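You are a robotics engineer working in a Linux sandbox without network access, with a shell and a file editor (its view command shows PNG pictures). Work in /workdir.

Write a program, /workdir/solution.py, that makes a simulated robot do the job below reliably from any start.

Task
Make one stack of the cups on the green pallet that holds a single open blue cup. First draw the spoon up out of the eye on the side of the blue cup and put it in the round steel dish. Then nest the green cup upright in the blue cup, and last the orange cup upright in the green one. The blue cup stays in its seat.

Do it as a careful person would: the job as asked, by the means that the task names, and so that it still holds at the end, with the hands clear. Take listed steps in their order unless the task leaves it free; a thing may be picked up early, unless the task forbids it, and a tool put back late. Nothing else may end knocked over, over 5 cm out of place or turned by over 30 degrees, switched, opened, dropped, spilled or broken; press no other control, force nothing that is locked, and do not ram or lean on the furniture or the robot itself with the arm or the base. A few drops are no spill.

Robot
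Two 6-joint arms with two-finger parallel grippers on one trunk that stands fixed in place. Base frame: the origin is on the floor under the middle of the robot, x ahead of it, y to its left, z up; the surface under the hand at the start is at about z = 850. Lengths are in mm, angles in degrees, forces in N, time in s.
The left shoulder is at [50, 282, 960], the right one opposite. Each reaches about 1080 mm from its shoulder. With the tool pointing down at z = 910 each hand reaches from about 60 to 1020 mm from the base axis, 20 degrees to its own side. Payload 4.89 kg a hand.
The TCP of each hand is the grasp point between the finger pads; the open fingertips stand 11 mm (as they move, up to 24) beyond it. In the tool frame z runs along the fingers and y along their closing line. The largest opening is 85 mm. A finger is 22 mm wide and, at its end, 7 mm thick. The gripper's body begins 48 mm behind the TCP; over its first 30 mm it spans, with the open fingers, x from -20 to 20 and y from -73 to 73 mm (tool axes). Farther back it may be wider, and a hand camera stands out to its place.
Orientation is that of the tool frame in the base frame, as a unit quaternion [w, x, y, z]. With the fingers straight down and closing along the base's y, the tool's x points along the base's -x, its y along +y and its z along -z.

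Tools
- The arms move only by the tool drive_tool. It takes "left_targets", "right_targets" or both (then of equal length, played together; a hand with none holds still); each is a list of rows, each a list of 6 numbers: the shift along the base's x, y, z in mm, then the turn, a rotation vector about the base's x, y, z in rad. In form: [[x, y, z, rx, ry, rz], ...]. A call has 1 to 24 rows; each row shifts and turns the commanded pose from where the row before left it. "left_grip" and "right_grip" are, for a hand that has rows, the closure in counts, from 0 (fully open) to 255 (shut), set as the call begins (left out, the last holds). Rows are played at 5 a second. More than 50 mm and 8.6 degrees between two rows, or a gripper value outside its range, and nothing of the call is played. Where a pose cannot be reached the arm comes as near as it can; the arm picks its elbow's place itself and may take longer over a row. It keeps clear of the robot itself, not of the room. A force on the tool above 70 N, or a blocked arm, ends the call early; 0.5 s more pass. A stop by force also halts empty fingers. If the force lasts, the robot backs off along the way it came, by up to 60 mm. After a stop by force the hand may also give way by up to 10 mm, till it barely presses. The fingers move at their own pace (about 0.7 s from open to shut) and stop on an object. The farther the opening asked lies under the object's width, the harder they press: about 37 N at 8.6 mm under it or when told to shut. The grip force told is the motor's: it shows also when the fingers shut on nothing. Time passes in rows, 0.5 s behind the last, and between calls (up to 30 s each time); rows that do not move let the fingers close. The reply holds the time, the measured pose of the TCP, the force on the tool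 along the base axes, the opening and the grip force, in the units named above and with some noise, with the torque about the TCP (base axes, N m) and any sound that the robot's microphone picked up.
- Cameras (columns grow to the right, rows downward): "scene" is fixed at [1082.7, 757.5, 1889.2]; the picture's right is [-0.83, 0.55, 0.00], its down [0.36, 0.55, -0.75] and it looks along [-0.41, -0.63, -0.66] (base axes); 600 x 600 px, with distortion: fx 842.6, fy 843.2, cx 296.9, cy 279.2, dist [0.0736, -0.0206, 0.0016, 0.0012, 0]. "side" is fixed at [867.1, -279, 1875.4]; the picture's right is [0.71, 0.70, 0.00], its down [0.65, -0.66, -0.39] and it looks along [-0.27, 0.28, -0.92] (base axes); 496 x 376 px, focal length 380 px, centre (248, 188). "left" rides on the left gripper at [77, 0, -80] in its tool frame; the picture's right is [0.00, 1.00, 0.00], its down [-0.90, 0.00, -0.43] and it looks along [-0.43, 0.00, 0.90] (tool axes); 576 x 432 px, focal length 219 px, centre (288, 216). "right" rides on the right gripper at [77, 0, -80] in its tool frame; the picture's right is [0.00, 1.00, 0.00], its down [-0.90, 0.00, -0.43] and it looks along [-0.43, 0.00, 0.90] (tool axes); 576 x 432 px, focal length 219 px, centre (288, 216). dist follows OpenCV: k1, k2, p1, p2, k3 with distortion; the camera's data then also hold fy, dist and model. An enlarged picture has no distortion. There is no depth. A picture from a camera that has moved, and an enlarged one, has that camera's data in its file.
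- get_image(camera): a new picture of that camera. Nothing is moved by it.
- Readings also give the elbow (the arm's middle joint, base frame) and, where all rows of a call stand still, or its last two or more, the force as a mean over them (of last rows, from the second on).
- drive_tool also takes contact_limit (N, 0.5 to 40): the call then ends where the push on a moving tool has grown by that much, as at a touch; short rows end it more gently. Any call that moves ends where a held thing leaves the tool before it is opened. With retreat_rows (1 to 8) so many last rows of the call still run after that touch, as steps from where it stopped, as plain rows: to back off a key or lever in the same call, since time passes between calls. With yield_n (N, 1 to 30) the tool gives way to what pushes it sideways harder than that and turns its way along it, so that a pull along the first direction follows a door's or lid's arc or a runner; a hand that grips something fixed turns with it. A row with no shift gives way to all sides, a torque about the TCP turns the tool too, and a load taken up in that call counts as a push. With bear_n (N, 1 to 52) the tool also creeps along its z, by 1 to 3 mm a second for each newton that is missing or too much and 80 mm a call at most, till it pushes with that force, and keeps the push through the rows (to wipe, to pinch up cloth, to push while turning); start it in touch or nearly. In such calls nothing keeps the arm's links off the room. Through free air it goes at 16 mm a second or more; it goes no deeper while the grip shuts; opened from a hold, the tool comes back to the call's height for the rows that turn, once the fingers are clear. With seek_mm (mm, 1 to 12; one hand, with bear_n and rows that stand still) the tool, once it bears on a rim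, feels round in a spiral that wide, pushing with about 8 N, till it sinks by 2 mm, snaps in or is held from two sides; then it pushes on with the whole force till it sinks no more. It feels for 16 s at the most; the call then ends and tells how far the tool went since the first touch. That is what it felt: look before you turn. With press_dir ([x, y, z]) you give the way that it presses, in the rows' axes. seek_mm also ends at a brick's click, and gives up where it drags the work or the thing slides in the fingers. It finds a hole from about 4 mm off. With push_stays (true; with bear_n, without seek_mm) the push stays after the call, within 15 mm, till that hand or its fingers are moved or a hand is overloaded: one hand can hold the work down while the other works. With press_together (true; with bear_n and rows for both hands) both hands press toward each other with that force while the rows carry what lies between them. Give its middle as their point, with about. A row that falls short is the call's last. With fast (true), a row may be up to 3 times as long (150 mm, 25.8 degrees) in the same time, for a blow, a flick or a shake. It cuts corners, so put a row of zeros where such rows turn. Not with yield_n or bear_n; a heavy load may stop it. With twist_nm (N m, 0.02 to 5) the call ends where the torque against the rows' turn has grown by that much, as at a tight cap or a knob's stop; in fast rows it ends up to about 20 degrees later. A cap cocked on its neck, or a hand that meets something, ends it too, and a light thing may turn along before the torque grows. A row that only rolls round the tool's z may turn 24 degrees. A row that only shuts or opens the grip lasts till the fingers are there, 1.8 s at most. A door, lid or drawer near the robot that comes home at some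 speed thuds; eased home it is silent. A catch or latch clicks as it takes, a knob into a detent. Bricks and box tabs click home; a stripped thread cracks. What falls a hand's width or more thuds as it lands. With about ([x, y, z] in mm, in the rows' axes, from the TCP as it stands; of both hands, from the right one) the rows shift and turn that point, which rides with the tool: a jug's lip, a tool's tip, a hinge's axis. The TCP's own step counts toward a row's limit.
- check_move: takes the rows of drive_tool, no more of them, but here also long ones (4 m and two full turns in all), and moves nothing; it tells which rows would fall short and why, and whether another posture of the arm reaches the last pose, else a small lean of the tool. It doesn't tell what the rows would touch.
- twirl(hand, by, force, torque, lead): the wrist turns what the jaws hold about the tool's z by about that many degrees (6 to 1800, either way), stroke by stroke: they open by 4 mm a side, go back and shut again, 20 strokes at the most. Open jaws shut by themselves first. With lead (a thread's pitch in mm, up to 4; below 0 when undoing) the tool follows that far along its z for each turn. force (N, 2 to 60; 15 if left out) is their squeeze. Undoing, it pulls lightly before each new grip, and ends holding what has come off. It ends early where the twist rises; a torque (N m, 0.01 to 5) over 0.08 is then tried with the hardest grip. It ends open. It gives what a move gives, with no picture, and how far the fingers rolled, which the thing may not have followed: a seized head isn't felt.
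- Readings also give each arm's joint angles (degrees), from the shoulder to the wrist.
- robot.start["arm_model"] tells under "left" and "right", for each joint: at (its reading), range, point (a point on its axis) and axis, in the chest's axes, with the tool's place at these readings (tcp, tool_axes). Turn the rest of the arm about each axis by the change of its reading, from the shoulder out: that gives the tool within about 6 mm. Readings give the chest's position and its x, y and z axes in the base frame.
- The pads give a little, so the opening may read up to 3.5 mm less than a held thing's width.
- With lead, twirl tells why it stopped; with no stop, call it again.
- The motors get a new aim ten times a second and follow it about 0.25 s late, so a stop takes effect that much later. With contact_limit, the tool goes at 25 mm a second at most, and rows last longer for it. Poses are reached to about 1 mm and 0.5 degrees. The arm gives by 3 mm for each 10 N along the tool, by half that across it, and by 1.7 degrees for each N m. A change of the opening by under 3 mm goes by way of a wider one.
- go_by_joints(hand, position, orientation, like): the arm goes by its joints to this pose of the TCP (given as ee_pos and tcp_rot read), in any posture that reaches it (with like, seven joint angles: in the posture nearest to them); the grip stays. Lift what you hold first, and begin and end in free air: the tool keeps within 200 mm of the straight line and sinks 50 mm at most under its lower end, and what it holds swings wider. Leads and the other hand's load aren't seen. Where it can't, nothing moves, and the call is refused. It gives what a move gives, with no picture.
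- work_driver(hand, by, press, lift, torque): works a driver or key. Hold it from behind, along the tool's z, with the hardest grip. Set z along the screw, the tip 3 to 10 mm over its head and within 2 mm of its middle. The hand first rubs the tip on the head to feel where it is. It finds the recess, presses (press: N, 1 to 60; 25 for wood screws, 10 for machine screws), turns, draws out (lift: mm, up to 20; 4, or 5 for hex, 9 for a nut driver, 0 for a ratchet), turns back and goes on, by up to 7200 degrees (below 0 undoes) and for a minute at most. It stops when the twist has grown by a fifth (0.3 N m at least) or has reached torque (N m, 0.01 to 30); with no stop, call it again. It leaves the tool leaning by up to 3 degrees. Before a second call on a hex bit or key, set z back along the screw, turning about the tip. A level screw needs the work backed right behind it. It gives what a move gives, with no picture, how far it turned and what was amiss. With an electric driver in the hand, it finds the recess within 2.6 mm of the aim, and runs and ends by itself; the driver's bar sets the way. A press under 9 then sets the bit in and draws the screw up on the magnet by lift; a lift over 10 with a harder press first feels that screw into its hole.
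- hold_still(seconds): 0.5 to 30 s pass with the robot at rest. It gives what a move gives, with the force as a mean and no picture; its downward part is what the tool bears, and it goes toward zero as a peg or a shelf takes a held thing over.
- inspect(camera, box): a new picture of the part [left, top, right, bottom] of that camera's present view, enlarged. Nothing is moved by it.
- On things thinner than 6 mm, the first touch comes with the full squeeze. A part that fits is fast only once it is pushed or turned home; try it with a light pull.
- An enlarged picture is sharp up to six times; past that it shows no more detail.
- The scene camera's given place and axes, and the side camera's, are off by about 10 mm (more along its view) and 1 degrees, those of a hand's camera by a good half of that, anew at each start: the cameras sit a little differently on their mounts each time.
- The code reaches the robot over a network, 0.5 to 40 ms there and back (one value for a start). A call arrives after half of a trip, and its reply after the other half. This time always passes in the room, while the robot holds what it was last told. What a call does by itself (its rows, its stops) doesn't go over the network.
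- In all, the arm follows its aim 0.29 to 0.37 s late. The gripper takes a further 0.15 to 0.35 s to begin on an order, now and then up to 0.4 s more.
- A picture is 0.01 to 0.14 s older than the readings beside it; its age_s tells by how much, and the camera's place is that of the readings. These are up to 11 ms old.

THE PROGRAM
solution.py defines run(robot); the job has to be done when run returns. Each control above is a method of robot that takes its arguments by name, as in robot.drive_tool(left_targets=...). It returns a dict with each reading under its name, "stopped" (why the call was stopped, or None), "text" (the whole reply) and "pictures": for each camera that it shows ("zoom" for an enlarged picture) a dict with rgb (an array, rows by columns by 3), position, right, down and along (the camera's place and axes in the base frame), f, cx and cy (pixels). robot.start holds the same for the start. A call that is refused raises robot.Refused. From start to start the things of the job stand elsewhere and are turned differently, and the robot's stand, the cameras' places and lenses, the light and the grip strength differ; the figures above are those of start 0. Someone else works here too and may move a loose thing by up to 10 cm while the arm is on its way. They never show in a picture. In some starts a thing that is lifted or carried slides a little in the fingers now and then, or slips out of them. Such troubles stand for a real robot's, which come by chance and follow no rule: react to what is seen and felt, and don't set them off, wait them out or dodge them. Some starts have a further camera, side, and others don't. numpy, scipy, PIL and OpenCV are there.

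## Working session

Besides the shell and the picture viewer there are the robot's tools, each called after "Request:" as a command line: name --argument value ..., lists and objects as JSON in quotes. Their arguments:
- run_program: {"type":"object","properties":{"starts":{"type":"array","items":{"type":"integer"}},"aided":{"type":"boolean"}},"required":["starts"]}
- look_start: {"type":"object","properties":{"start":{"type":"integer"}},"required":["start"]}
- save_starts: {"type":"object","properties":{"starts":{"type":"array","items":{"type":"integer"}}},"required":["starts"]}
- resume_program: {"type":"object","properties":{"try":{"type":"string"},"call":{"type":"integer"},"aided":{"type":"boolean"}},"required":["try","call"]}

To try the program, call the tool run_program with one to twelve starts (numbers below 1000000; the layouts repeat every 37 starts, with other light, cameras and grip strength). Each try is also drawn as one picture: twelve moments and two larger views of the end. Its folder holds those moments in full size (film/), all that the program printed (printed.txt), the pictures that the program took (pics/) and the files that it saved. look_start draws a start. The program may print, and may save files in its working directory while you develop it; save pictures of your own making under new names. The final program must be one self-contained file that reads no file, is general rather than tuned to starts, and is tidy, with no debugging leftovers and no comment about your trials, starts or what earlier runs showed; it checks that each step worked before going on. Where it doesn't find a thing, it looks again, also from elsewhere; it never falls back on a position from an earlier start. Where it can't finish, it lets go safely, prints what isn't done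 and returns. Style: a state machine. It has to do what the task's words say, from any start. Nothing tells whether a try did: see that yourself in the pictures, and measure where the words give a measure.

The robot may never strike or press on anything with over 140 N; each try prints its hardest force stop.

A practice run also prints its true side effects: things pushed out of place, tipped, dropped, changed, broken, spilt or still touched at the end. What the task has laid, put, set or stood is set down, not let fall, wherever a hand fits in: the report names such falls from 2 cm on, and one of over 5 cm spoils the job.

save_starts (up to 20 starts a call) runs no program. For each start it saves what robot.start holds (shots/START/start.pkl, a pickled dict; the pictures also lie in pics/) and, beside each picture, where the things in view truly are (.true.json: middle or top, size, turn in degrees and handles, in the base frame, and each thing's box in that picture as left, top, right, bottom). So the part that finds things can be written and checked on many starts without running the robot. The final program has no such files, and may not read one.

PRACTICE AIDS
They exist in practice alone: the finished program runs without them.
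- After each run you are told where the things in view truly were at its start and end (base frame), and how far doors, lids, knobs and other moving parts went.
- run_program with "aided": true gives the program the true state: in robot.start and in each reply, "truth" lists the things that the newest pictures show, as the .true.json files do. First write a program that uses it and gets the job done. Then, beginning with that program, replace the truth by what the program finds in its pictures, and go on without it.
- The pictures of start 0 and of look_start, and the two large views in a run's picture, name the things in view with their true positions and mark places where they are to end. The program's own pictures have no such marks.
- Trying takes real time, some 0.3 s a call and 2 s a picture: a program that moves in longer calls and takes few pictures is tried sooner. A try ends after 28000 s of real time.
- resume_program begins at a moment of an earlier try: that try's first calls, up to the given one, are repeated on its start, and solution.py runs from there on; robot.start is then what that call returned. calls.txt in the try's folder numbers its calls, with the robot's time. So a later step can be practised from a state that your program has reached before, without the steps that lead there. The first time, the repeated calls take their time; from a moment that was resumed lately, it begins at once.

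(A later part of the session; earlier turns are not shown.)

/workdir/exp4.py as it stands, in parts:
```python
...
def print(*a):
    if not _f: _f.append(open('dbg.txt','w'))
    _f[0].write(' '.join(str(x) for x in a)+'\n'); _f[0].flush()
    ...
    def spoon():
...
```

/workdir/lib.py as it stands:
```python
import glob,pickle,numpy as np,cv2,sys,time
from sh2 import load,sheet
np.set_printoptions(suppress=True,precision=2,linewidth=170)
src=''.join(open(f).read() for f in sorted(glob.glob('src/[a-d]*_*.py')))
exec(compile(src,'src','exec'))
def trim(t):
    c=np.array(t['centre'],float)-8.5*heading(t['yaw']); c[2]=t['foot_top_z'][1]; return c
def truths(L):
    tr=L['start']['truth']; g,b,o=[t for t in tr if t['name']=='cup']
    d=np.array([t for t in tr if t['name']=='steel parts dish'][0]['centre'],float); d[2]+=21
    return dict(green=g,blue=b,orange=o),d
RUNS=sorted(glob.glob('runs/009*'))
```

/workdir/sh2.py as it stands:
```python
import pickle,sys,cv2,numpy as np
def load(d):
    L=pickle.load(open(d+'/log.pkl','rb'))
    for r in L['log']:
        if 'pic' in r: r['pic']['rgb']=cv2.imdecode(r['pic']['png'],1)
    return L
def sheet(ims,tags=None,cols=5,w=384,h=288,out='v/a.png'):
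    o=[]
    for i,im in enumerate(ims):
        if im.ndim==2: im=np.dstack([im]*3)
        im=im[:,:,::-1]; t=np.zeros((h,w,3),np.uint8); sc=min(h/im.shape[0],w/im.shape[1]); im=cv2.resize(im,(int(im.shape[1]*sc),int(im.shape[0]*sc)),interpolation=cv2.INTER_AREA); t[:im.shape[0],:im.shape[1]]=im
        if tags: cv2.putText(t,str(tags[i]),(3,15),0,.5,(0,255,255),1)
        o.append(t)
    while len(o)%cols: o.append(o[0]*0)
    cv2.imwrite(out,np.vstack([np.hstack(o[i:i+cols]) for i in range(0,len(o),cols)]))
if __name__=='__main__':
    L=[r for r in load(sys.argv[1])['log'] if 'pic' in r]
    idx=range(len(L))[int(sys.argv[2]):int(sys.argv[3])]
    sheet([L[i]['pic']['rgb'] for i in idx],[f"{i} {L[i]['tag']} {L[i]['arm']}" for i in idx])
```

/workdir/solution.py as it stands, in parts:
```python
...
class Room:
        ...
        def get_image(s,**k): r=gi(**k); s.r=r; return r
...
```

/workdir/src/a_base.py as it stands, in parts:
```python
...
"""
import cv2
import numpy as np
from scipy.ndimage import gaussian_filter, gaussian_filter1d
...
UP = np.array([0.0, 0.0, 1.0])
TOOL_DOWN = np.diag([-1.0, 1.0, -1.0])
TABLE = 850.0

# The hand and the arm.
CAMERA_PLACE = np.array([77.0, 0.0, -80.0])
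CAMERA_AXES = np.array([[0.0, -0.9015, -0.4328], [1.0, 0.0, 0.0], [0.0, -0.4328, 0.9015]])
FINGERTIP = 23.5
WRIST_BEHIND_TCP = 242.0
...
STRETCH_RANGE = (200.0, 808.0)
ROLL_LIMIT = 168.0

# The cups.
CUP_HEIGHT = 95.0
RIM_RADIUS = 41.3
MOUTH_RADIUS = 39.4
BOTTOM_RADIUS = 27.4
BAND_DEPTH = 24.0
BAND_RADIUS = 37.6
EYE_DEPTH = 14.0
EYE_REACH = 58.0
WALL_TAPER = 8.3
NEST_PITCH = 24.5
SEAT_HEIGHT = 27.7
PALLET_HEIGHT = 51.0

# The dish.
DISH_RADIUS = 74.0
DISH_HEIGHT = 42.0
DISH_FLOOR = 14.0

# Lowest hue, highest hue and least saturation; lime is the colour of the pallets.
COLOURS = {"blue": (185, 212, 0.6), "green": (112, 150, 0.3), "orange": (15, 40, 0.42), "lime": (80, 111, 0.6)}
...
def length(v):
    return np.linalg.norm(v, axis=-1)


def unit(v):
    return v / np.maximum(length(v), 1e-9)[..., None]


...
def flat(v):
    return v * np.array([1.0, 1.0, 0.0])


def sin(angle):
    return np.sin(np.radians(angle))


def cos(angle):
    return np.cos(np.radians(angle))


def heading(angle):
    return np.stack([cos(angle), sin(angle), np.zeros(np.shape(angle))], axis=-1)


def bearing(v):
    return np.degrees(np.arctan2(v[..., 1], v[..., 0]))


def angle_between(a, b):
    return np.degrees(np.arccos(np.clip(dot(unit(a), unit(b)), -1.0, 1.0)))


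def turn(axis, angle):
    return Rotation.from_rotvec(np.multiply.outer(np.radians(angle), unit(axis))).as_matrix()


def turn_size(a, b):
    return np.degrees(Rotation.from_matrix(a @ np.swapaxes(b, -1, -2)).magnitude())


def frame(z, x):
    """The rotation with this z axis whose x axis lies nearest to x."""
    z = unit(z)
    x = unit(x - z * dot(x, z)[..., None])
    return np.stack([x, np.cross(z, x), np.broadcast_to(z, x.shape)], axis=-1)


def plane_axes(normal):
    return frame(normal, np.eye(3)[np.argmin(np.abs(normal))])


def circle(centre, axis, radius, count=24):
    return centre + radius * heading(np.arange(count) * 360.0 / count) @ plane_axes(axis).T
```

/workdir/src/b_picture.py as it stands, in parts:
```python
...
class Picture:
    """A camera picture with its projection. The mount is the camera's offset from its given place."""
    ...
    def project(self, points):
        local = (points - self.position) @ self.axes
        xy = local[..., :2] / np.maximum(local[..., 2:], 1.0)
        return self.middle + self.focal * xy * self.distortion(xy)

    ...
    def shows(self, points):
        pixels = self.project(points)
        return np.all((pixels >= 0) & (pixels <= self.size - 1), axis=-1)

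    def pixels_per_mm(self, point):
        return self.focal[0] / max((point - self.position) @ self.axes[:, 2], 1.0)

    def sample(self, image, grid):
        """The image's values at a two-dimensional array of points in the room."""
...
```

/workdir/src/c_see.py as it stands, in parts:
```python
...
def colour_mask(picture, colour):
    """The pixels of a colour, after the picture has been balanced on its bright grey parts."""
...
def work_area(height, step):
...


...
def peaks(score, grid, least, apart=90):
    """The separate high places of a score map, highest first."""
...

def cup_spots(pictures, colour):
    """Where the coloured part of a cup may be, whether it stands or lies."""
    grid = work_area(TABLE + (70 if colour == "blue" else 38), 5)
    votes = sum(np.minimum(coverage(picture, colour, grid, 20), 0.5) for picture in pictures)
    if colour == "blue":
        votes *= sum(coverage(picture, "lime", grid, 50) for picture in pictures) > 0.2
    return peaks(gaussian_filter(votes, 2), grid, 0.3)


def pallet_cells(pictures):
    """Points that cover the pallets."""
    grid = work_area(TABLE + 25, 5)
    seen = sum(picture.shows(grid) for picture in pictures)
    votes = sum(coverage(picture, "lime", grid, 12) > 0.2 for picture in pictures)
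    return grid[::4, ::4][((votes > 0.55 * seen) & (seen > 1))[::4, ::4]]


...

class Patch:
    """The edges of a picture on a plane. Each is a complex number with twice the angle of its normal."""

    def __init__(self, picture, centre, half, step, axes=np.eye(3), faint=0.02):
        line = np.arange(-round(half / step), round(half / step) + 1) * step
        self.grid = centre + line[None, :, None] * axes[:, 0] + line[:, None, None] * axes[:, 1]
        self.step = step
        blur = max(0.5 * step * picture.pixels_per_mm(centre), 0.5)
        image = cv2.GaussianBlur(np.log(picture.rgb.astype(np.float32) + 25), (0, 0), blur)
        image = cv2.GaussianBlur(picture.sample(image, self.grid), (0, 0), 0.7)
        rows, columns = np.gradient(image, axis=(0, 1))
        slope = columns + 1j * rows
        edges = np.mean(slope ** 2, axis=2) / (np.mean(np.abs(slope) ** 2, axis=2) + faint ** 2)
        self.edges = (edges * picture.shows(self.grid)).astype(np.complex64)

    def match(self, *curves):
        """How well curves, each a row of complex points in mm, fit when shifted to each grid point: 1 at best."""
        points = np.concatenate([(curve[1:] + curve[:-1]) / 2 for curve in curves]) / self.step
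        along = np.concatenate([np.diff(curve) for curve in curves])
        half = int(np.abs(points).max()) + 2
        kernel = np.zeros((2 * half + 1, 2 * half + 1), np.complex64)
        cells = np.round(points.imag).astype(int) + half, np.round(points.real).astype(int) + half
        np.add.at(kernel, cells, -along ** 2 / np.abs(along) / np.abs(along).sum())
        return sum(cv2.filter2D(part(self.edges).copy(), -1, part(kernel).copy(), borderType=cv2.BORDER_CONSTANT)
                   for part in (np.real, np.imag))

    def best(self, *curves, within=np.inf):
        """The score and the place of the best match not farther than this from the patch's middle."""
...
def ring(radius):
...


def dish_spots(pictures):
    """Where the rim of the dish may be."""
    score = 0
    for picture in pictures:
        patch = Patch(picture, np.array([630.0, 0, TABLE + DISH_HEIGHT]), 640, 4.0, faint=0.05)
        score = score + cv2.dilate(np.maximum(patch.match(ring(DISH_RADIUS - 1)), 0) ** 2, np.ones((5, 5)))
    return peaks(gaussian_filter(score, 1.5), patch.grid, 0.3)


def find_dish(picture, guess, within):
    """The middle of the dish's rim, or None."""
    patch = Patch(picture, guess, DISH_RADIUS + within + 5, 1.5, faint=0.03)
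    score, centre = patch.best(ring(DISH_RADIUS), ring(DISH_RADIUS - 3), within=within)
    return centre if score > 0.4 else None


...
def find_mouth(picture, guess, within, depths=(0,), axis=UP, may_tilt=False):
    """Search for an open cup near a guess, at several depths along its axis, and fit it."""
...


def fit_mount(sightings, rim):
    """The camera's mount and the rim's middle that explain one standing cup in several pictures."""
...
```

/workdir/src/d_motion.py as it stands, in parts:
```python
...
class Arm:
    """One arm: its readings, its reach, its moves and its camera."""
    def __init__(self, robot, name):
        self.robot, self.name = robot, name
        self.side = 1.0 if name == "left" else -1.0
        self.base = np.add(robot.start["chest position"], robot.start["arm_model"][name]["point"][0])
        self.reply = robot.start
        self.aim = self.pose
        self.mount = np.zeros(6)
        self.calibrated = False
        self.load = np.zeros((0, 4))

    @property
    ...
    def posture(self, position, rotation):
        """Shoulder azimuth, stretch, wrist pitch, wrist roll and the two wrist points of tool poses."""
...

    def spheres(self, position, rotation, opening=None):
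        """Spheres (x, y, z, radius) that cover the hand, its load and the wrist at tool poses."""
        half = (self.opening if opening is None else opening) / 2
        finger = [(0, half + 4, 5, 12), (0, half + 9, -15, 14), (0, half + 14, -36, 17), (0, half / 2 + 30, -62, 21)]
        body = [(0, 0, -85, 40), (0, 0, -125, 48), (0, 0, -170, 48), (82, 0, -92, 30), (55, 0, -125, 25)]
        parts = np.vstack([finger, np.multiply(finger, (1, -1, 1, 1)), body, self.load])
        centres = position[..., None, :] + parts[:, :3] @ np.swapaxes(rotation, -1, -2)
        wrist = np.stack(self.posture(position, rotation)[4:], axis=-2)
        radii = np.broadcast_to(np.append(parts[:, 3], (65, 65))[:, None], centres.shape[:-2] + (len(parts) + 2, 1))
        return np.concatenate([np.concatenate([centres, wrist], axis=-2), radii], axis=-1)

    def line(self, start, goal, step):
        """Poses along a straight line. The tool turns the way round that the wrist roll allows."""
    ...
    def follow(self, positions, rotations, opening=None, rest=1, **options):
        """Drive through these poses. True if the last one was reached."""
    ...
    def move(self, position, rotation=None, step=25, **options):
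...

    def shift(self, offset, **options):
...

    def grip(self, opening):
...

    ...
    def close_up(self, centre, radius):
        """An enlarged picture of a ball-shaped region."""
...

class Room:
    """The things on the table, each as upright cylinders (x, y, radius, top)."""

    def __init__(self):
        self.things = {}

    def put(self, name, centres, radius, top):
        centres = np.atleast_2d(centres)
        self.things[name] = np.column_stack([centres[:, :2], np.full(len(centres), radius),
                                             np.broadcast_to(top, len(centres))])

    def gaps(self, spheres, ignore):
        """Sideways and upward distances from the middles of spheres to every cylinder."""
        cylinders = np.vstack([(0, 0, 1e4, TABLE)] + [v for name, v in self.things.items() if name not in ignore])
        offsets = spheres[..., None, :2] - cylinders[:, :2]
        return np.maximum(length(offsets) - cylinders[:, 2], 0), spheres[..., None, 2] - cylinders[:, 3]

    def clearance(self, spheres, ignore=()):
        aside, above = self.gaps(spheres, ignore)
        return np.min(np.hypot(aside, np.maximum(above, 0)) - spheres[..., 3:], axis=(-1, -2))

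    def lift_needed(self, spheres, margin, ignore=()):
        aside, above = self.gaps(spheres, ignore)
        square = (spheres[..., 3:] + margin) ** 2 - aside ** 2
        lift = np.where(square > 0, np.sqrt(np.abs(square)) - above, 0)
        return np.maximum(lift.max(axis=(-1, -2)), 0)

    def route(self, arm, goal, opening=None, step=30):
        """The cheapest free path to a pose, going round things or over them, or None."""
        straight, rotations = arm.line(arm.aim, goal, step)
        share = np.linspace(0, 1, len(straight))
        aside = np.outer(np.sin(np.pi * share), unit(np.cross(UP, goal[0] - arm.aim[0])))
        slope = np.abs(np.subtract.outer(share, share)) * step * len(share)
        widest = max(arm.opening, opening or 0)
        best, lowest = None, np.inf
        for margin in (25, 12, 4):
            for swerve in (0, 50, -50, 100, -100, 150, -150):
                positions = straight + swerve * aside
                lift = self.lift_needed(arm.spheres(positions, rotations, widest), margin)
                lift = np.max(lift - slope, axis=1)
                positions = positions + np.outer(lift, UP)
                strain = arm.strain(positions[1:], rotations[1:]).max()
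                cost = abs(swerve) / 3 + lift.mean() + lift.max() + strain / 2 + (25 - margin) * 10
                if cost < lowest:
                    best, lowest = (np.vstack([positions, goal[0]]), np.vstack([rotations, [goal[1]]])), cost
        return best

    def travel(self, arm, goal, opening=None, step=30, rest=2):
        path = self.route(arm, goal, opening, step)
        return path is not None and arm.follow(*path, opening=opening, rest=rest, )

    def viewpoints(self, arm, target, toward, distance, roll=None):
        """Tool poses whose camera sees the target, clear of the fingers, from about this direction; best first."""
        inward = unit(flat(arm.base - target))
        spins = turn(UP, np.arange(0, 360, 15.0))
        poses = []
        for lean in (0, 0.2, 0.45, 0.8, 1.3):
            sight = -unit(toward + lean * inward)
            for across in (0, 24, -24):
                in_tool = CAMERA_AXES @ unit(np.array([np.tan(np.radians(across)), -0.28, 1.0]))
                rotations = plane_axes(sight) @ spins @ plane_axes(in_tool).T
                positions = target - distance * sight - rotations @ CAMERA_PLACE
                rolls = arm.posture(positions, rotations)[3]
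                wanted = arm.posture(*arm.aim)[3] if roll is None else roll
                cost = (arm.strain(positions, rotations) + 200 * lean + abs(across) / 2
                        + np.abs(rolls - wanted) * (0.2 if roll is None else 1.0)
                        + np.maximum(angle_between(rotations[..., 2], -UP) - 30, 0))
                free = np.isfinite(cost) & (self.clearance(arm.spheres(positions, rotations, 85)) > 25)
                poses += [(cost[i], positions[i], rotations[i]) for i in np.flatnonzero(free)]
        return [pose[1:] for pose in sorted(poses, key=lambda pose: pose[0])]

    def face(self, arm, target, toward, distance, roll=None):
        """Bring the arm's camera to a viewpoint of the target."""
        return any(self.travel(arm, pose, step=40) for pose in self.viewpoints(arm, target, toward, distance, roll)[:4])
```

View /workdir/v/a.png

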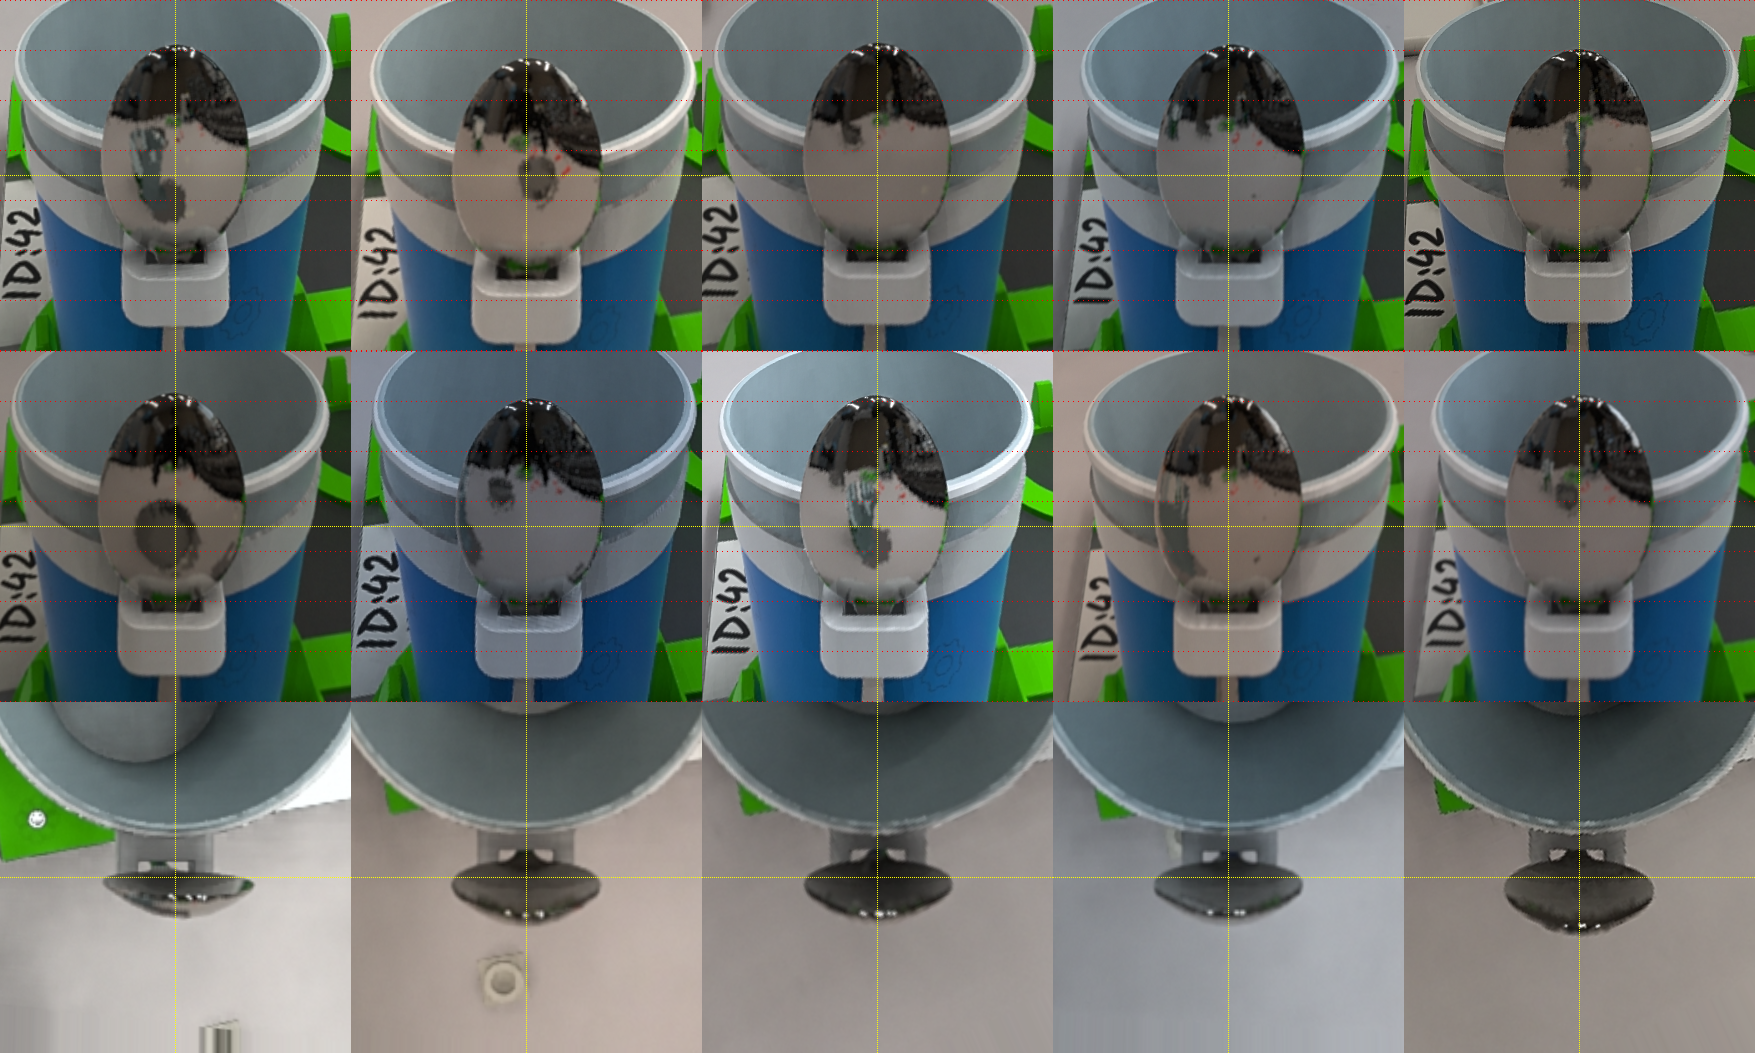

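```bash
cd /workdir && python - <<'EOF'
s=open('src/c_see.py').read()
s=s.replace('''class Patch:
    """The edges of a picture on a plane. Each is a complex number with twice the angle of its normal."""
''','''def log_image(picture, blur):
    return cv2.GaussianBlur(np.log(picture.rgb.astype(np.float32) + 25), (0, 0), max(blur, 0.5))


def edge_field(image, faint):
    """Each pixel's edge as a complex number with twice the angle of its normal, of size up to 1."""
    rows, columns = np.gradient(image, axis=(0, 1))
    slope = columns + 1j * rows
    return np.mean(slope ** 2, axis=2) / (np.mean(np.abs(slope) ** 2, axis=2) + faint ** 2)


def outline_fit(picture, curves, blur):
    """How well curves in the room, each a row of points, lie on the picture's edges: 1 at best."""
    blur *= picture.pixels_per_mm(curves[0, 0])
    edges = edge_field(log_image(picture, blur), 0.025 / blur)
    middles = (curves[:, 1:] + curves[:, :-1]) / 2
    found = picture.sample(np.dstack([edges.real, edges.imag]), middles) @ (1, 1j) * picture.shows(middles)
    along = np.diff(picture.project(curves) @ (1, 1j), axis=1)
    return -np.mean(np.real(found * np.exp(-2j * np.angle(along))), axis=1)


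class Patch:
    """The edges of a picture, laid out on a plane."""
''')
a=s.index("        blur = max(0.5 * step"); b=s.index("    def match(self")
s=s[:a]+'''        image = picture.sample(log_image(picture, 0.5 * step * picture.pixels_per_mm(centre)), self.grid)
        edges = edge_field(cv2.GaussianBlur(image, (0, 0), 0.7), faint)
        self.edges = (edges * picture.shows(self.grid)).astype(np.complex64)

'''+s[b:]
s+='''def polyline(corners, spacing=1.0):
    corners = np.array(corners)
    reach = np.append(0, np.cumsum(np.abs(np.diff(corners))))
    return np.interp(np.arange(0, reach[-1], spacing), reach, corners)


def mirrored(half):
    """A curve that is even about the real axis, from its one half."""
    return polyline(list(half) + list(np.conj(half))[::-1])


def eye_fit(picture, rim, azimuths):
    """How well the top of a cup's eye, with its slot, fits at these azimuths."""
    outward, sideways = heading(azimuths)[:, None], heading(azimuths + 90)[:, None]
    return np.mean([outline_fit(picture, rim - EYE_DEPTH * UP + curve.real[:, None] * outward
                                + curve.imag[:, None] * sideways, 0.6)
                    for curve in (mirrored(EYE_OUTLINE), mirrored(SLOT_OUTLINE))], axis=0)


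def bowl_fit(picture, widest, azimuths, blur):
    """How well the bowl of the standing spoon fits, given the middle of its widest part and where it faces."""
    curve = mirrored(BOWL_OUTLINE)
    sideways = heading(azimuths + 90)[..., None, :]
    return outline_fit(picture, widest[:, None] + curve.real[:, None] * UP + curve.imag[:, None] * sideways, blur)


def band_shape(picture, rim, axis, corner, shape, scale):
    """The coloured band of a cup as the picture would show it, on a scaled cutting of the picture."""
    spokes = circle(np.zeros(3), axis, 1.0, 16)
    depths = np.array([0, BAND_DEPTH, BAND_DEPTH, CUP_HEIGHT])[:, None, None]
    radii = np.array([RIM_RADIUS, BAND_RADIUS + 2, BAND_RADIUS, BOTTOM_RADIUS])[:, None, None]
    rings = (picture.project(rim - depths * axis + radii * spokes) - corner) * scale
    rings = np.clip(rings * 16, -2e4, 2e4).astype(np.int32)
    image = np.zeros(shape, np.uint8)
    cv2.fillConvexPoly(image, cv2.convexHull(rings[2:].reshape(-1, 2)), 255, cv2.LINE_AA, 4)
    depth = (rim - picture.position) @ axis
    if not BAND_DEPTH < depth < CUP_HEIGHT:
        cover = rings[:2] if depth <= BAND_DEPTH else rings[3]
        cv2.fillConvexPoly(image, cv2.convexHull(cover.reshape(-1, 2)), 0, cv2.LINE_AA, 4)
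    return image


def fit_cup(pictures, colour, guess):
    """The overlap (1 at best), rim and axis of the cup that explains its colour in pictures from several sides."""
    cuttings = []
    for picture in pictures:
        scale = 0.6 / picture.pixels_per_mm(guess)
        corner = picture.project(guess) - 80 / scale
        mask = cv2.blur(colour_mask(picture, colour) * 255, (int(1 / scale) | 1,) * 2)
        mask = cv2.warpAffine(mask, scale * np.column_stack([np.eye(2), -corner]), (160, 160))
        cuttings.append((picture, corner, scale, cv2.morphologyEx(mask, cv2.MORPH_CLOSE, np.ones((7, 7)))))

    def cup(x, start):
        axis = unit(start + plane_axes(start)[:, :2] @ x[3:] / 57.3)
        return x[:3] + 58 * axis, axis

    def misfit(x, start):
        overlaps = []
        for picture, corner, scale, mask in cuttings:
            shape = band_shape(picture, *cup(x, start), corner, mask.shape, scale)
            overlaps.append(cv2.sumElems(cv2.min(shape, mask))[0] / (cv2.sumElems(cv2.max(shape, mask))[0] + 1))
        return 1 - np.mean(overlaps)

    def improve(x, start, size, rounds):
        simplex = x + size * np.vstack([np.zeros(5), np.diag([1, 1, 0.6, 1.5, 1.5])])
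        result = minimize(misfit, x, (start,), "Nelder-Mead", options={"initial_simplex": simplex, "maxfev": rounds})
        return result.fun, result.x, start

    middle = np.append(guess, (0, 0))
    starts = [UP, -UP] + list(heading(np.arange(0, 360, 45)) + np.tan(np.radians(WALL_TAPER)) * UP)
    fits = sorted((improve(middle, unit(start), 12, 90) for start in starts), key=lambda fit: fit[0])
    error, x, start = min((improve(x, start, 5, 250) for _, x, start in fits[:3]), key=lambda fit: fit[0])
    return (1 - error, *cup(x, start))


'''
open('src/c_see.py','w').write(s)
s=open('src/a_base.py').read()
s=s.replace('''# The dish.
''','''EYE_OUTLINE = (43 + 10.5j, 55 + 10.5j, 57.2 + 9.6j, 58 + 7.5j)
SLOT_OUTLINE = (48, 48 + 6j, 54.5 + 6j)

# The spoon. Its outlines are halves, from the widest part of its bowl, with the real axis toward the bowl's tip.
BOWL_WIDTH = 29.4
BOWL_OUTLINE = (-12.5 + 11.4j, -7 + 13.8j, -1 + 14.7j, 4 + 14.2j, 11 + 12.3j, 17.5 + 8.8j, 21.8 + 4.8j, 23.3 + 1.2j)
BOWL_FROM_AXIS = 51.0
BOWL_ABOVE_RIM = 3.0

# The dish.
''').replace("PALLET_HEIGHT = 51.0\n\n","PALLET_HEIGHT = 51.0\n")
open('src/a_base.py','w').write(s)
EOF
python - <<'EOF'
from lib import *
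M=pickle.load(open('v/mounts.pkl','rb')); az=np.arange(0,360,1.5); rng=np.random.default_rng(0)
def wrap(a): return (a+180)%360-180
def top2(sc):
    k=sc.argmax(); return az[k],sc[k],sc[abs(wrap(az-az[k]))>20].max()
for r in RUNS:
    L=load(r); T,d=truths(L); o=[]
    m,c=M[r,'right']; cal=[Picture(x['pic'],m) for x in L['log'] if x['tag']=='cal' and x['arm']=='right']
    sc=np.mean([bowl_fit(P,c+51*heading(az)+3*UP,az,.8)+eye_fit(P,c,az)/2 for P in cal],0); a,s1,s2=top2(sc); o.append(f'spoon {wrap(a+100):.1f} {s1:.2f}/{s2:.2f}')
    P=Picture([x for x in L['log'] if x['tag']=='front'][0]['pic'],m)
    g=np.mgrid[-8:8:.4,-8:8:.4].reshape(2,-1).T; W=c+51*heading(a)+3*UP+g[:,:1]*heading(a+90)+g[:,1:]*UP; sc=bowl_fit(P,W,a,.5); w=W[sc.argmax()]
    o.append(f'{sc.max():.2f} {w-(trim(T["blue"])+51*heading(-100)+3*UP)}')
    x=[x for x in L['log'] if x['tag']=='dish'][0]; o.append(f"dish {find_dish(Picture(x['pic'],m),d+[9,-7,0],30)-d}")
    print(r[-2:],*o)
    for arm,col in(('right','green'),('left','orange')):
        m,c=M[r,arm]; X=[x for x in L['log'] if x['arm']==arm and x['tag'] in('oblique','top')]; ps=[Picture(x['pic'],m) for x in X]; R0=trim(T[col])
        t=time.time(); q,rim,ax=fit_cup(ps[:2],col,R0-57*UP+np.r_[rng.normal(0,12,2),0]); t=time.time()-t
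        s,rim2,_,_=find_mouth(ps[2],rim*[1,1,0]+945*UP,30); a,s1,s2=top2(eye_fit(ps[2],rim2,az))
        print('     ',col,f'{q:.2f}',rim-R0,f'tilt {angle_between(ax,UP):.1f} {t:.1f}s top {s:.2f}',rim2-R0,f'eye {wrap(a-T[col]["yaw"]):.1f} {s1:.2f}/{s2:.2f}')
EOF
```

```text
37 spoon 1.0 0.67/0.20 0.60 [-0.46  0.25  0.66] dish [1.5 2.  0. ]
      green 0.79 [-2.84  0.17  1.6 ] tilt 2.6 0.9s top 1.00 [-0.71  1.    0.99] eye 0.0 0.64/0.02
      orange 0.90 [-1.96  0.26  1.85] tilt 1.8 1.1s top 1.00 [-0.49 -0.32  0.88] eye -0.5 0.39/0.02
38 spoon -0.5 0.78/0.17 0.58 [-0.71 -0.52 -0.2 ] dish [1.5 0.5 0. ]
      green 0.83 [-0.51  0.11  1.59] tilt 2.4 1.1s top 1.00 [1.   0.09 2.56] eye 0.0 0.50/0.01
      orange 0.72 [-1.2   0.65  1.15] tilt 1.6 1.1s top 1.00 [-0.1  -0.42  0.54] eye 0.0 0.45/-0.00
40 spoon -0.5 0.80/0.17 0.55 [-0.42  0.07  1.08] dish [0.  0.5 0. ]
      green 0.91 [-0.23 -0.54 -0.35] tilt 2.2 1.0s top 1.00 [-0.07 -0.28  0.08] eye 0.0 0.37/0.00
      orange 0.72 [-2.12 -0.82  1.58] tilt 2.1 1.0s top 1.00 [-0.25 -0.41  0.11] eye 0.5 0.42/-0.00
41 spoon -0.5 0.76/0.08 0.58 [-0.56 -0.32  1.82] dish [1.5 0.5 0. ]
      green 0.86 [-0.96 -0.77  1.4 ] tilt 2.2 0.9s top 1.00 [-0.07 -0.01  1.11] eye 0.0 0.38/0.01
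      orange 0.87 [-2.67  1.85  2.75] tilt 2.5 0.9s top 1.00 [-0.39  0.13 -1.05] eye 1.0 0.48/-0.00
45 spoon -0.5 0.58/0.10 0.54 [-1.9   0.62 -1.49] dish [ 0. -1.  0.]
      green 0.81 [-2.02 -0.91  1.41] tilt 2.5 0.9s top 0.98 [-0.66  0.15  0.13] eye 0.0 0.38/0.01
      orange 0.90 [-1.07  0.62  0.16] tilt 1.4 1.0s top 1.00 [-0.33  0.44  0.36] eye 0.0 0.44/-0.00
47 spoon -0.5 0.68/0.16 0.55 [-0.59  0.94  0.73] dish [0.  0.5 0. ]
      green 0.84 [-1.16  0.53  1.01] tilt 2.5 0.9s top 0.98 [ 0.25  0.92 -0.17] eye 0.0 0.42/0.00
      orange 0.90 [-2.    0.54  1.59] tilt 1.9 0.9s top 1.00 [-0.09  0.1   0.36] eye -0.5 0.43/0.00
48 spoon 1.0 0.67/0.16 0.60 [ 1.45 -0.95 -0.28] dish [1.5 0.5 0. ]
      green 0.86 [-0.76  0.64  0.53] tilt 1.9 0.9s top 1.00 [-0.34  0.27  0.68] eye 0.0 0.63/0.04
      orange 0.89 [-2.74  1.65  2.77] tilt 2.5 0.8s top 1.00 [-0.1  0.3 -0.1] eye 0.0 0.58/0.00
51 spoon -0.5 0.75/0.14 0.57 [-1.36  0.58  0.22] dish [3.  0.5 0. ]
      green 0.85 [-0.77  0.33  1.45] tilt 2.0 0.9s top 1.00 [0.25 0.46 0.68] eye 0.5 0.47/0.04
      orange 0.89 [-1.14  0.83  1.84] tilt 1.7 1.1s top 1.00 [0.54 0.05 1.54] eye -0.5 0.55/0.02
54 spoon -0.5 0.73/0.07 0.60 [-0.09 -0.48  1.16] dish [0.  0.5 0. ]
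      green 0.77 [-2.02 -2.01  1.85] tilt 2.8 1.0s top 1.00 [-0.18 -0.13  0.45] eye 0.0 0.66/0.06
      orange 0.53 [-0.75  1.47  1.24] tilt 1.7 0.9s top 1.00 [-0.4   0.34 -0.33] eye 1.0 0.85/0.04
55 spoon -0.5 0.75/0.16 0.59 [-1.19  1.01  0.42] dish [0. 2. 0.]
      green 0.82 [-1.23  0.95  0.78] tilt 2.2 0.9s top 0.92 [0.08 0.98 0.56] eye -0.5 0.39/0.05
      orange 0.73 [-1.96  1.12  1.13] tilt 2.0 1.1s top 1.00 [-0.06  0.56 -1.05] eye 0.5 0.49/0.01
```

```bash
cd /workdir && python - <<'EOF'
s=open('src/a_base.py').read()
s=s.replace('import cv2\nimport numpy as np','from enum import Enum\n\nimport cv2\nimport numpy as np')
s=s.replace("TABLE = 850.0\n","TABLE_ABOUT = 850.0\n")
s=s.replace("ROLL_LIMIT = 168.0\n","""ROLL_LIMIT = 168.0
WIDE_OPEN = 85.0

# For the left arm, and mirrored for the right: where it rests, and the places from which and at which it surveys.
REST_PLACE = (340.0, 560.0, 1240.0)
SWEEPS = ((((340, 200, 1290), (620, 300, 850)), ((420, 470, 1290), (600, 30, 850))),
          (((640, 230, 1290), (800, 0, 850)), ((680, 360, 1290), (400, 50, 850))),
          (((330, 120, 1290), (450, -120, 850)), ((560, 200, 1290), (560, 480, 850))))
""")
s=s.replace("PALLET_HEIGHT = 51.0\n","PALLET_HEIGHT = 51.0\nPINCH_DEPTH = 28.0\n")
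s=s.replace("BOWL_FROM_AXIS","NECK_AND_HANDLE = (-12.5 + 11.4j, -17 + 6j, -21 + 2.8j, -30 + 2.2j, -50 + 3j, -72 + 4.5j, -83 + 3.8j, -89 + 1j)\nSPOON_MIDDLE = -33.0\nHANDLE_SLOPE = 10.7\nBOWL_FROM_AXIS",1)
s=s.replace('''# Lowest hue''','''STACK_ORDER = ("green", "orange")
MOST_TROUBLES = 16

# Lowest hue''')
s=s.replace('''def bearing(v):''','''def skyward(azimuth, elevation):
    return heading(azimuth) * cos(elevation) + UP * sin(elevation)


def at_height(point, height):
    return flat(point) + height * UP


def bearing(v):''')
open('src/a_base.py','w').write(s)

s=open('src/c_see.py').read()
s=s.replace("def cup_spots(pictures, colour):","def cup_spots(pictures, colour, table):").replace("work_area(TABLE +","work_area(table +").replace("def pallet_cells(pictures):","def pallet_cells(pictures, table):").replace("def dish_spots(pictures):","def dish_spots(pictures, table):").replace("TABLE + DISH_HEIGHT","table + DISH_HEIGHT")
a=s.index("def dish_spots("); b=s.index("def find_dish(")
s=s[:a]+'''def ring_spots(pictures, centre, half, radius):
    """Where a level ring at the centre's height shows in several pictures whose places are only roughly known."""
    score = 0
    for picture in pictures:
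        patch = Patch(picture, centre, half, radius / 18, faint=0.05)
        score = score + cv2.dilate(np.maximum(patch.match(ring(radius)), 0) ** 2, np.ones((5, 5)))
    return peaks(gaussian_filter(score, 1.5), patch.grid, 0.3)


def bare_cells(pictures, table):
    """Points around which the table looks empty."""
    votes, seen = 0, 0
    for picture in pictures:
        patch = Patch(picture, np.array([630.0, 0, table]), 480, 4.0, faint=0.05)
        shown = picture.shows(patch.grid)
        votes = votes + shown * (cv2.blur(np.abs(patch.edges), (21, 21)) < 0.03)
        seen = seen + shown
    return patch.grid[::10, ::10][(votes > 0.45 * seen)[::10, ::10]]


'''+s[b:]
s=s.replace('''def band_shape(''','''def find_lying_spoon(picture, centre, within):
    """The score, the middle and the heading (toward the bowl) of the best fit of a spoon on a level surface."""
    bowl = mirrored(BOWL_OUTLINE) - SPOON_MIDDLE
    handle = mirrored(NECK_AND_HANDLE) - SPOON_MIDDLE

    def search(patch, angles, within):
        spins = np.exp(1j * np.radians(angles))
        return max(((*patch.best(bowl * spin, handle * spin, within=within), angle)
                    for spin, angle in zip(spins, angles)), key=lambda found: found[0])

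    _, middle, angle = search(Patch(picture, centre, within + 60, 1.6, faint=0.04), np.arange(0, 360, 4), within)
    return search(Patch(picture, middle, 70, 0.8, faint=0.03), angle + np.arange(-4, 5), 6)


def band_shape(''')
open('src/c_see.py','w').write(s)

s=open('src/d_motion.py').read()
s=s.replace("        self.load = np.zeros((0, 4))\n","")
s=s.replace('''    def spheres(self, position, rotation, opening=None):
        """Spheres (x, y, z, radius) that cover the hand, its load and the wrist at tool poses."""
        half = (self.opening if opening is None else opening) / 2
''','''    def spheres(self, position, rotation, opening, load=()):
        """Spheres (x, y, z, radius) that cover the hand, its load and the wrist at tool poses."""
        half = opening / 2
''').replace("body, self.load])","body, *load])")
a=s.index("class Room:")
s=s[:a]+'''class Room:
    """The table and the things on it, each as upright cylinders (x, y, radius, top)."""

    def __init__(self):
        self.table = TABLE_ABOUT
        self.things = {}

    def put(self, name, centres, radius, height):
        """Note a thing, with its height above the table."""
        centres = np.reshape(centres, (-1, 3))
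        self.things[name] = np.column_stack([centres[:, :2], np.full((len(centres), 2), (radius, self.table + height))])

    def remove(self, name):
        self.things.pop(name, None)

    def gaps(self, spheres, ignore):
        """Sideways and upward distances from the middles of spheres to every cylinder."""
        table = 0, 0, 1e4, 0 if "table" in ignore else self.table
        cylinders = np.vstack([table] + [thing for name, thing in self.things.items() if name not in ignore])
        offsets = spheres[..., None, :2] - cylinders[:, :2]
        return length(offsets) - cylinders[:, 2], spheres[..., None, 2] - cylinders[:, 3]

    def clearance(self, spheres, ignore=()):
        """The least distance of a set of spheres from the things, below zero where they overlap."""
        aside, above = self.gaps(spheres, ignore)
        outside = np.hypot(np.maximum(aside, 0), np.maximum(above, 0))
        return np.min(outside + np.minimum(np.maximum(aside, above), 0) - spheres[..., 3:], axis=(-1, -2))

    def lift_needed(self, spheres, margin):
        aside, above = self.gaps(spheres, ())
        square = (spheres[..., 3:] + margin) ** 2 - np.maximum(aside, 0) ** 2
        lift = np.where(square > 0, np.sqrt(np.abs(square)) - above, 0)
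        return np.maximum(lift.max(axis=(-1, -2)), 0)

    def cost(self, arm, poses, opening, ignore=()):
        """How hard it is for the arm to go through these poses: infinite if it cannot."""
        positions, rotations = (np.array(part) for part in zip(*poses))
        strain = arm.strain(positions, rotations).max()
        spheres = arm.spheres(positions, rotations, opening)
        if not np.isfinite(strain) or np.min(spheres[..., 2] - spheres[..., 3]) < self.table - 5:
            return np.inf
        gap = self.clearance(spheres, ("table", arm.name, *ignore)).min()
        roll = abs(arm.posture(*poses[0])[3] - arm.posture(*arm.aim)[3])
        return strain + 4 * max(30 - gap, 0) + 20 * max(5 - gap, 0) + 0.1 * roll if gap > -25 else np.inf

    def route(self, arm, goal, opening, load, step):
        """The cheapest free path to a pose, going round things or over them, or None."""
        straight, rotations = arm.line(arm.aim, goal, step)
        share = np.linspace(0, 1, len(straight))
        aside = np.outer(np.sin(np.pi * share), unit(np.cross(UP, goal[0] - arm.aim[0])))
        slope = np.abs(np.subtract.outer(share, share)) * step * len(share)
        best, lowest = None, np.inf
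        for margin in (25, 12, 4):
            for swerve in (0, 50, -50, 100, -100, 150, -150):
                positions = straight + swerve * aside
                lift = self.lift_needed(arm.spheres(positions, rotations, opening, load), margin)
                lift = np.max(lift - slope, axis=1)
                positions = positions + np.outer(lift, UP)
                strain = arm.strain(positions[1:], rotations[1:]).max()
                cost = abs(swerve) / 3 + lift.mean() + lift.max() + strain / 2 + (25 - margin) * 10
                if cost < lowest:
                    best, lowest = (np.vstack([positions, goal[0]]), np.vstack([rotations, [goal[1]]])), cost
        return best

    def travel(self, arm, goal, opening=None, load=()):
        """Move the hand through free air. True if it got there."""
        path = self.route(arm, goal, max(arm.opening, opening or 0), load, 25 if len(load) else 40)
        return path is not None and arm.follow(*path, opening=opening, rest=2)

    def viewpoints(self, arm, target, toward, distance, roll):
        """Free tool poses whose camera sees the target, past the fingers, from about this direction; best first."""
        directions = np.vstack([toward, UP] + [skyward(np.arange(0, 360, 20.0), up) for up in (78, 64, 50, 36)])
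        spins = turn(UP, np.arange(0, 360, 15.0))
        wanted = arm.posture(*arm.aim)[3] if roll is None else roll
        options = []
        for direction in directions[angle_between(directions, toward) < 50]:
            sight_line = np.column_stack([target + np.outer(np.arange(110, distance, 20), direction),
                                          np.full(len(np.arange(110, distance, 20)), 20)])
            bias = 4 * angle_between(direction, toward) + 150 * (self.clearance(sight_line) < 0)
            for across in (0, 24, -24):
                in_tool = CAMERA_AXES @ unit(np.array([np.tan(np.radians(across)), -0.28, 1.0]))
                rotations = plane_axes(-direction) @ spins @ plane_axes(in_tool).T
                positions = target + distance * direction - rotations @ CAMERA_PLACE
                cost = (bias + arm.strain(positions, rotations) + abs(across) / 2
                        + np.abs(arm.posture(positions, rotations)[3] - wanted) * (0.2 if roll is None else 1.0)
                        + np.maximum(angle_between(rotations[..., 2], -UP) - 30, 0))
                options += [(cost[i], positions[i], rotations[i]) for i in np.flatnonzero(np.isfinite(cost))]
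        for _, position, rotation in sorted(options, key=lambda option: option[0]):
            spheres = arm.spheres(position, rotation, WIDE_OPEN)
            if self.clearance(spheres) > 25 and np.min(spheres[:, 2] - spheres[:, 3]) > self.table + 105:
                yield position, rotation

    def face(self, arm, target, toward, distance, roll=None):
        """Bring the open hand's camera to a viewpoint of the target. True if it got there."""
        poses = zip(range(8), self.viewpoints(arm, target, toward, distance, roll))
        return any(self.travel(arm, pose, WIDE_OPEN) for _, pose in poses)


'''
open('src/d_motion.py','w').write(s)
EOF
cat > src/e_job.py <<'EOF'
# ---------------------------------------------------------------- grips

class Hold:
    """A cup in the hand: its rim and axis in the tool frame, and the opening that lets it go."""

    def __init__(self, pose, rim, axis, release):
        self.rim, self.axis, self.release = (rim - pose[0]) @ pose[1], axis @ pose[1], release

    @property
    def load(self):
        return [(*(self.rim - depth * self.axis), radius) for depth, radius in ((25, 48), (50, 38), (70, 32))]

    def cup(self, pose):
        return pose[0] + pose[1] @ self.rim, pose[1] @ self.axis

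    def pose(self, bottom, side, lean=0.0):
        """The tool pose that has the cup's bottom here, with the hand on this side and the cup leaning toward it."""
        axis = skyward(side, 90 - lean)
        rotation = frame(axis, heading(side)) @ frame(self.axis, -WRIST_BEHIND_TCP * UP - self.rim).T
        return bottom + CUP_HEIGHT * axis - rotation @ self.rim, rotation


def backed_off(pose, distance):
    return pose[0] - distance * pose[1][:, 2], pose[1]


def raised(pose, height):
    return pose[0] + height * UP, pose[1]


def pinch_pose(rim, axis, azimuth, camera_side):
    """One finger inside the cup and one outside, both along its wall."""
    outward = frame(axis, heading(azimuth))[:, 0]
    z = -(axis * cos(WALL_TAPER) + outward * sin(WALL_TAPER))
    return rim + 39.2 * outward + (PINCH_DEPTH - FINGERTIP) * z, frame(z, camera_side * np.cross(axis, outward))


def body_pose(rim, axis, depth, slant, roll):
    """The fingers across a lying cup, slanting from its axis, with the camera on the side of its mouth."""
    above = turn(axis, roll) @ frame(axis, UP)[:, 0]
    z = -(axis * cos(slant) + above * sin(slant))
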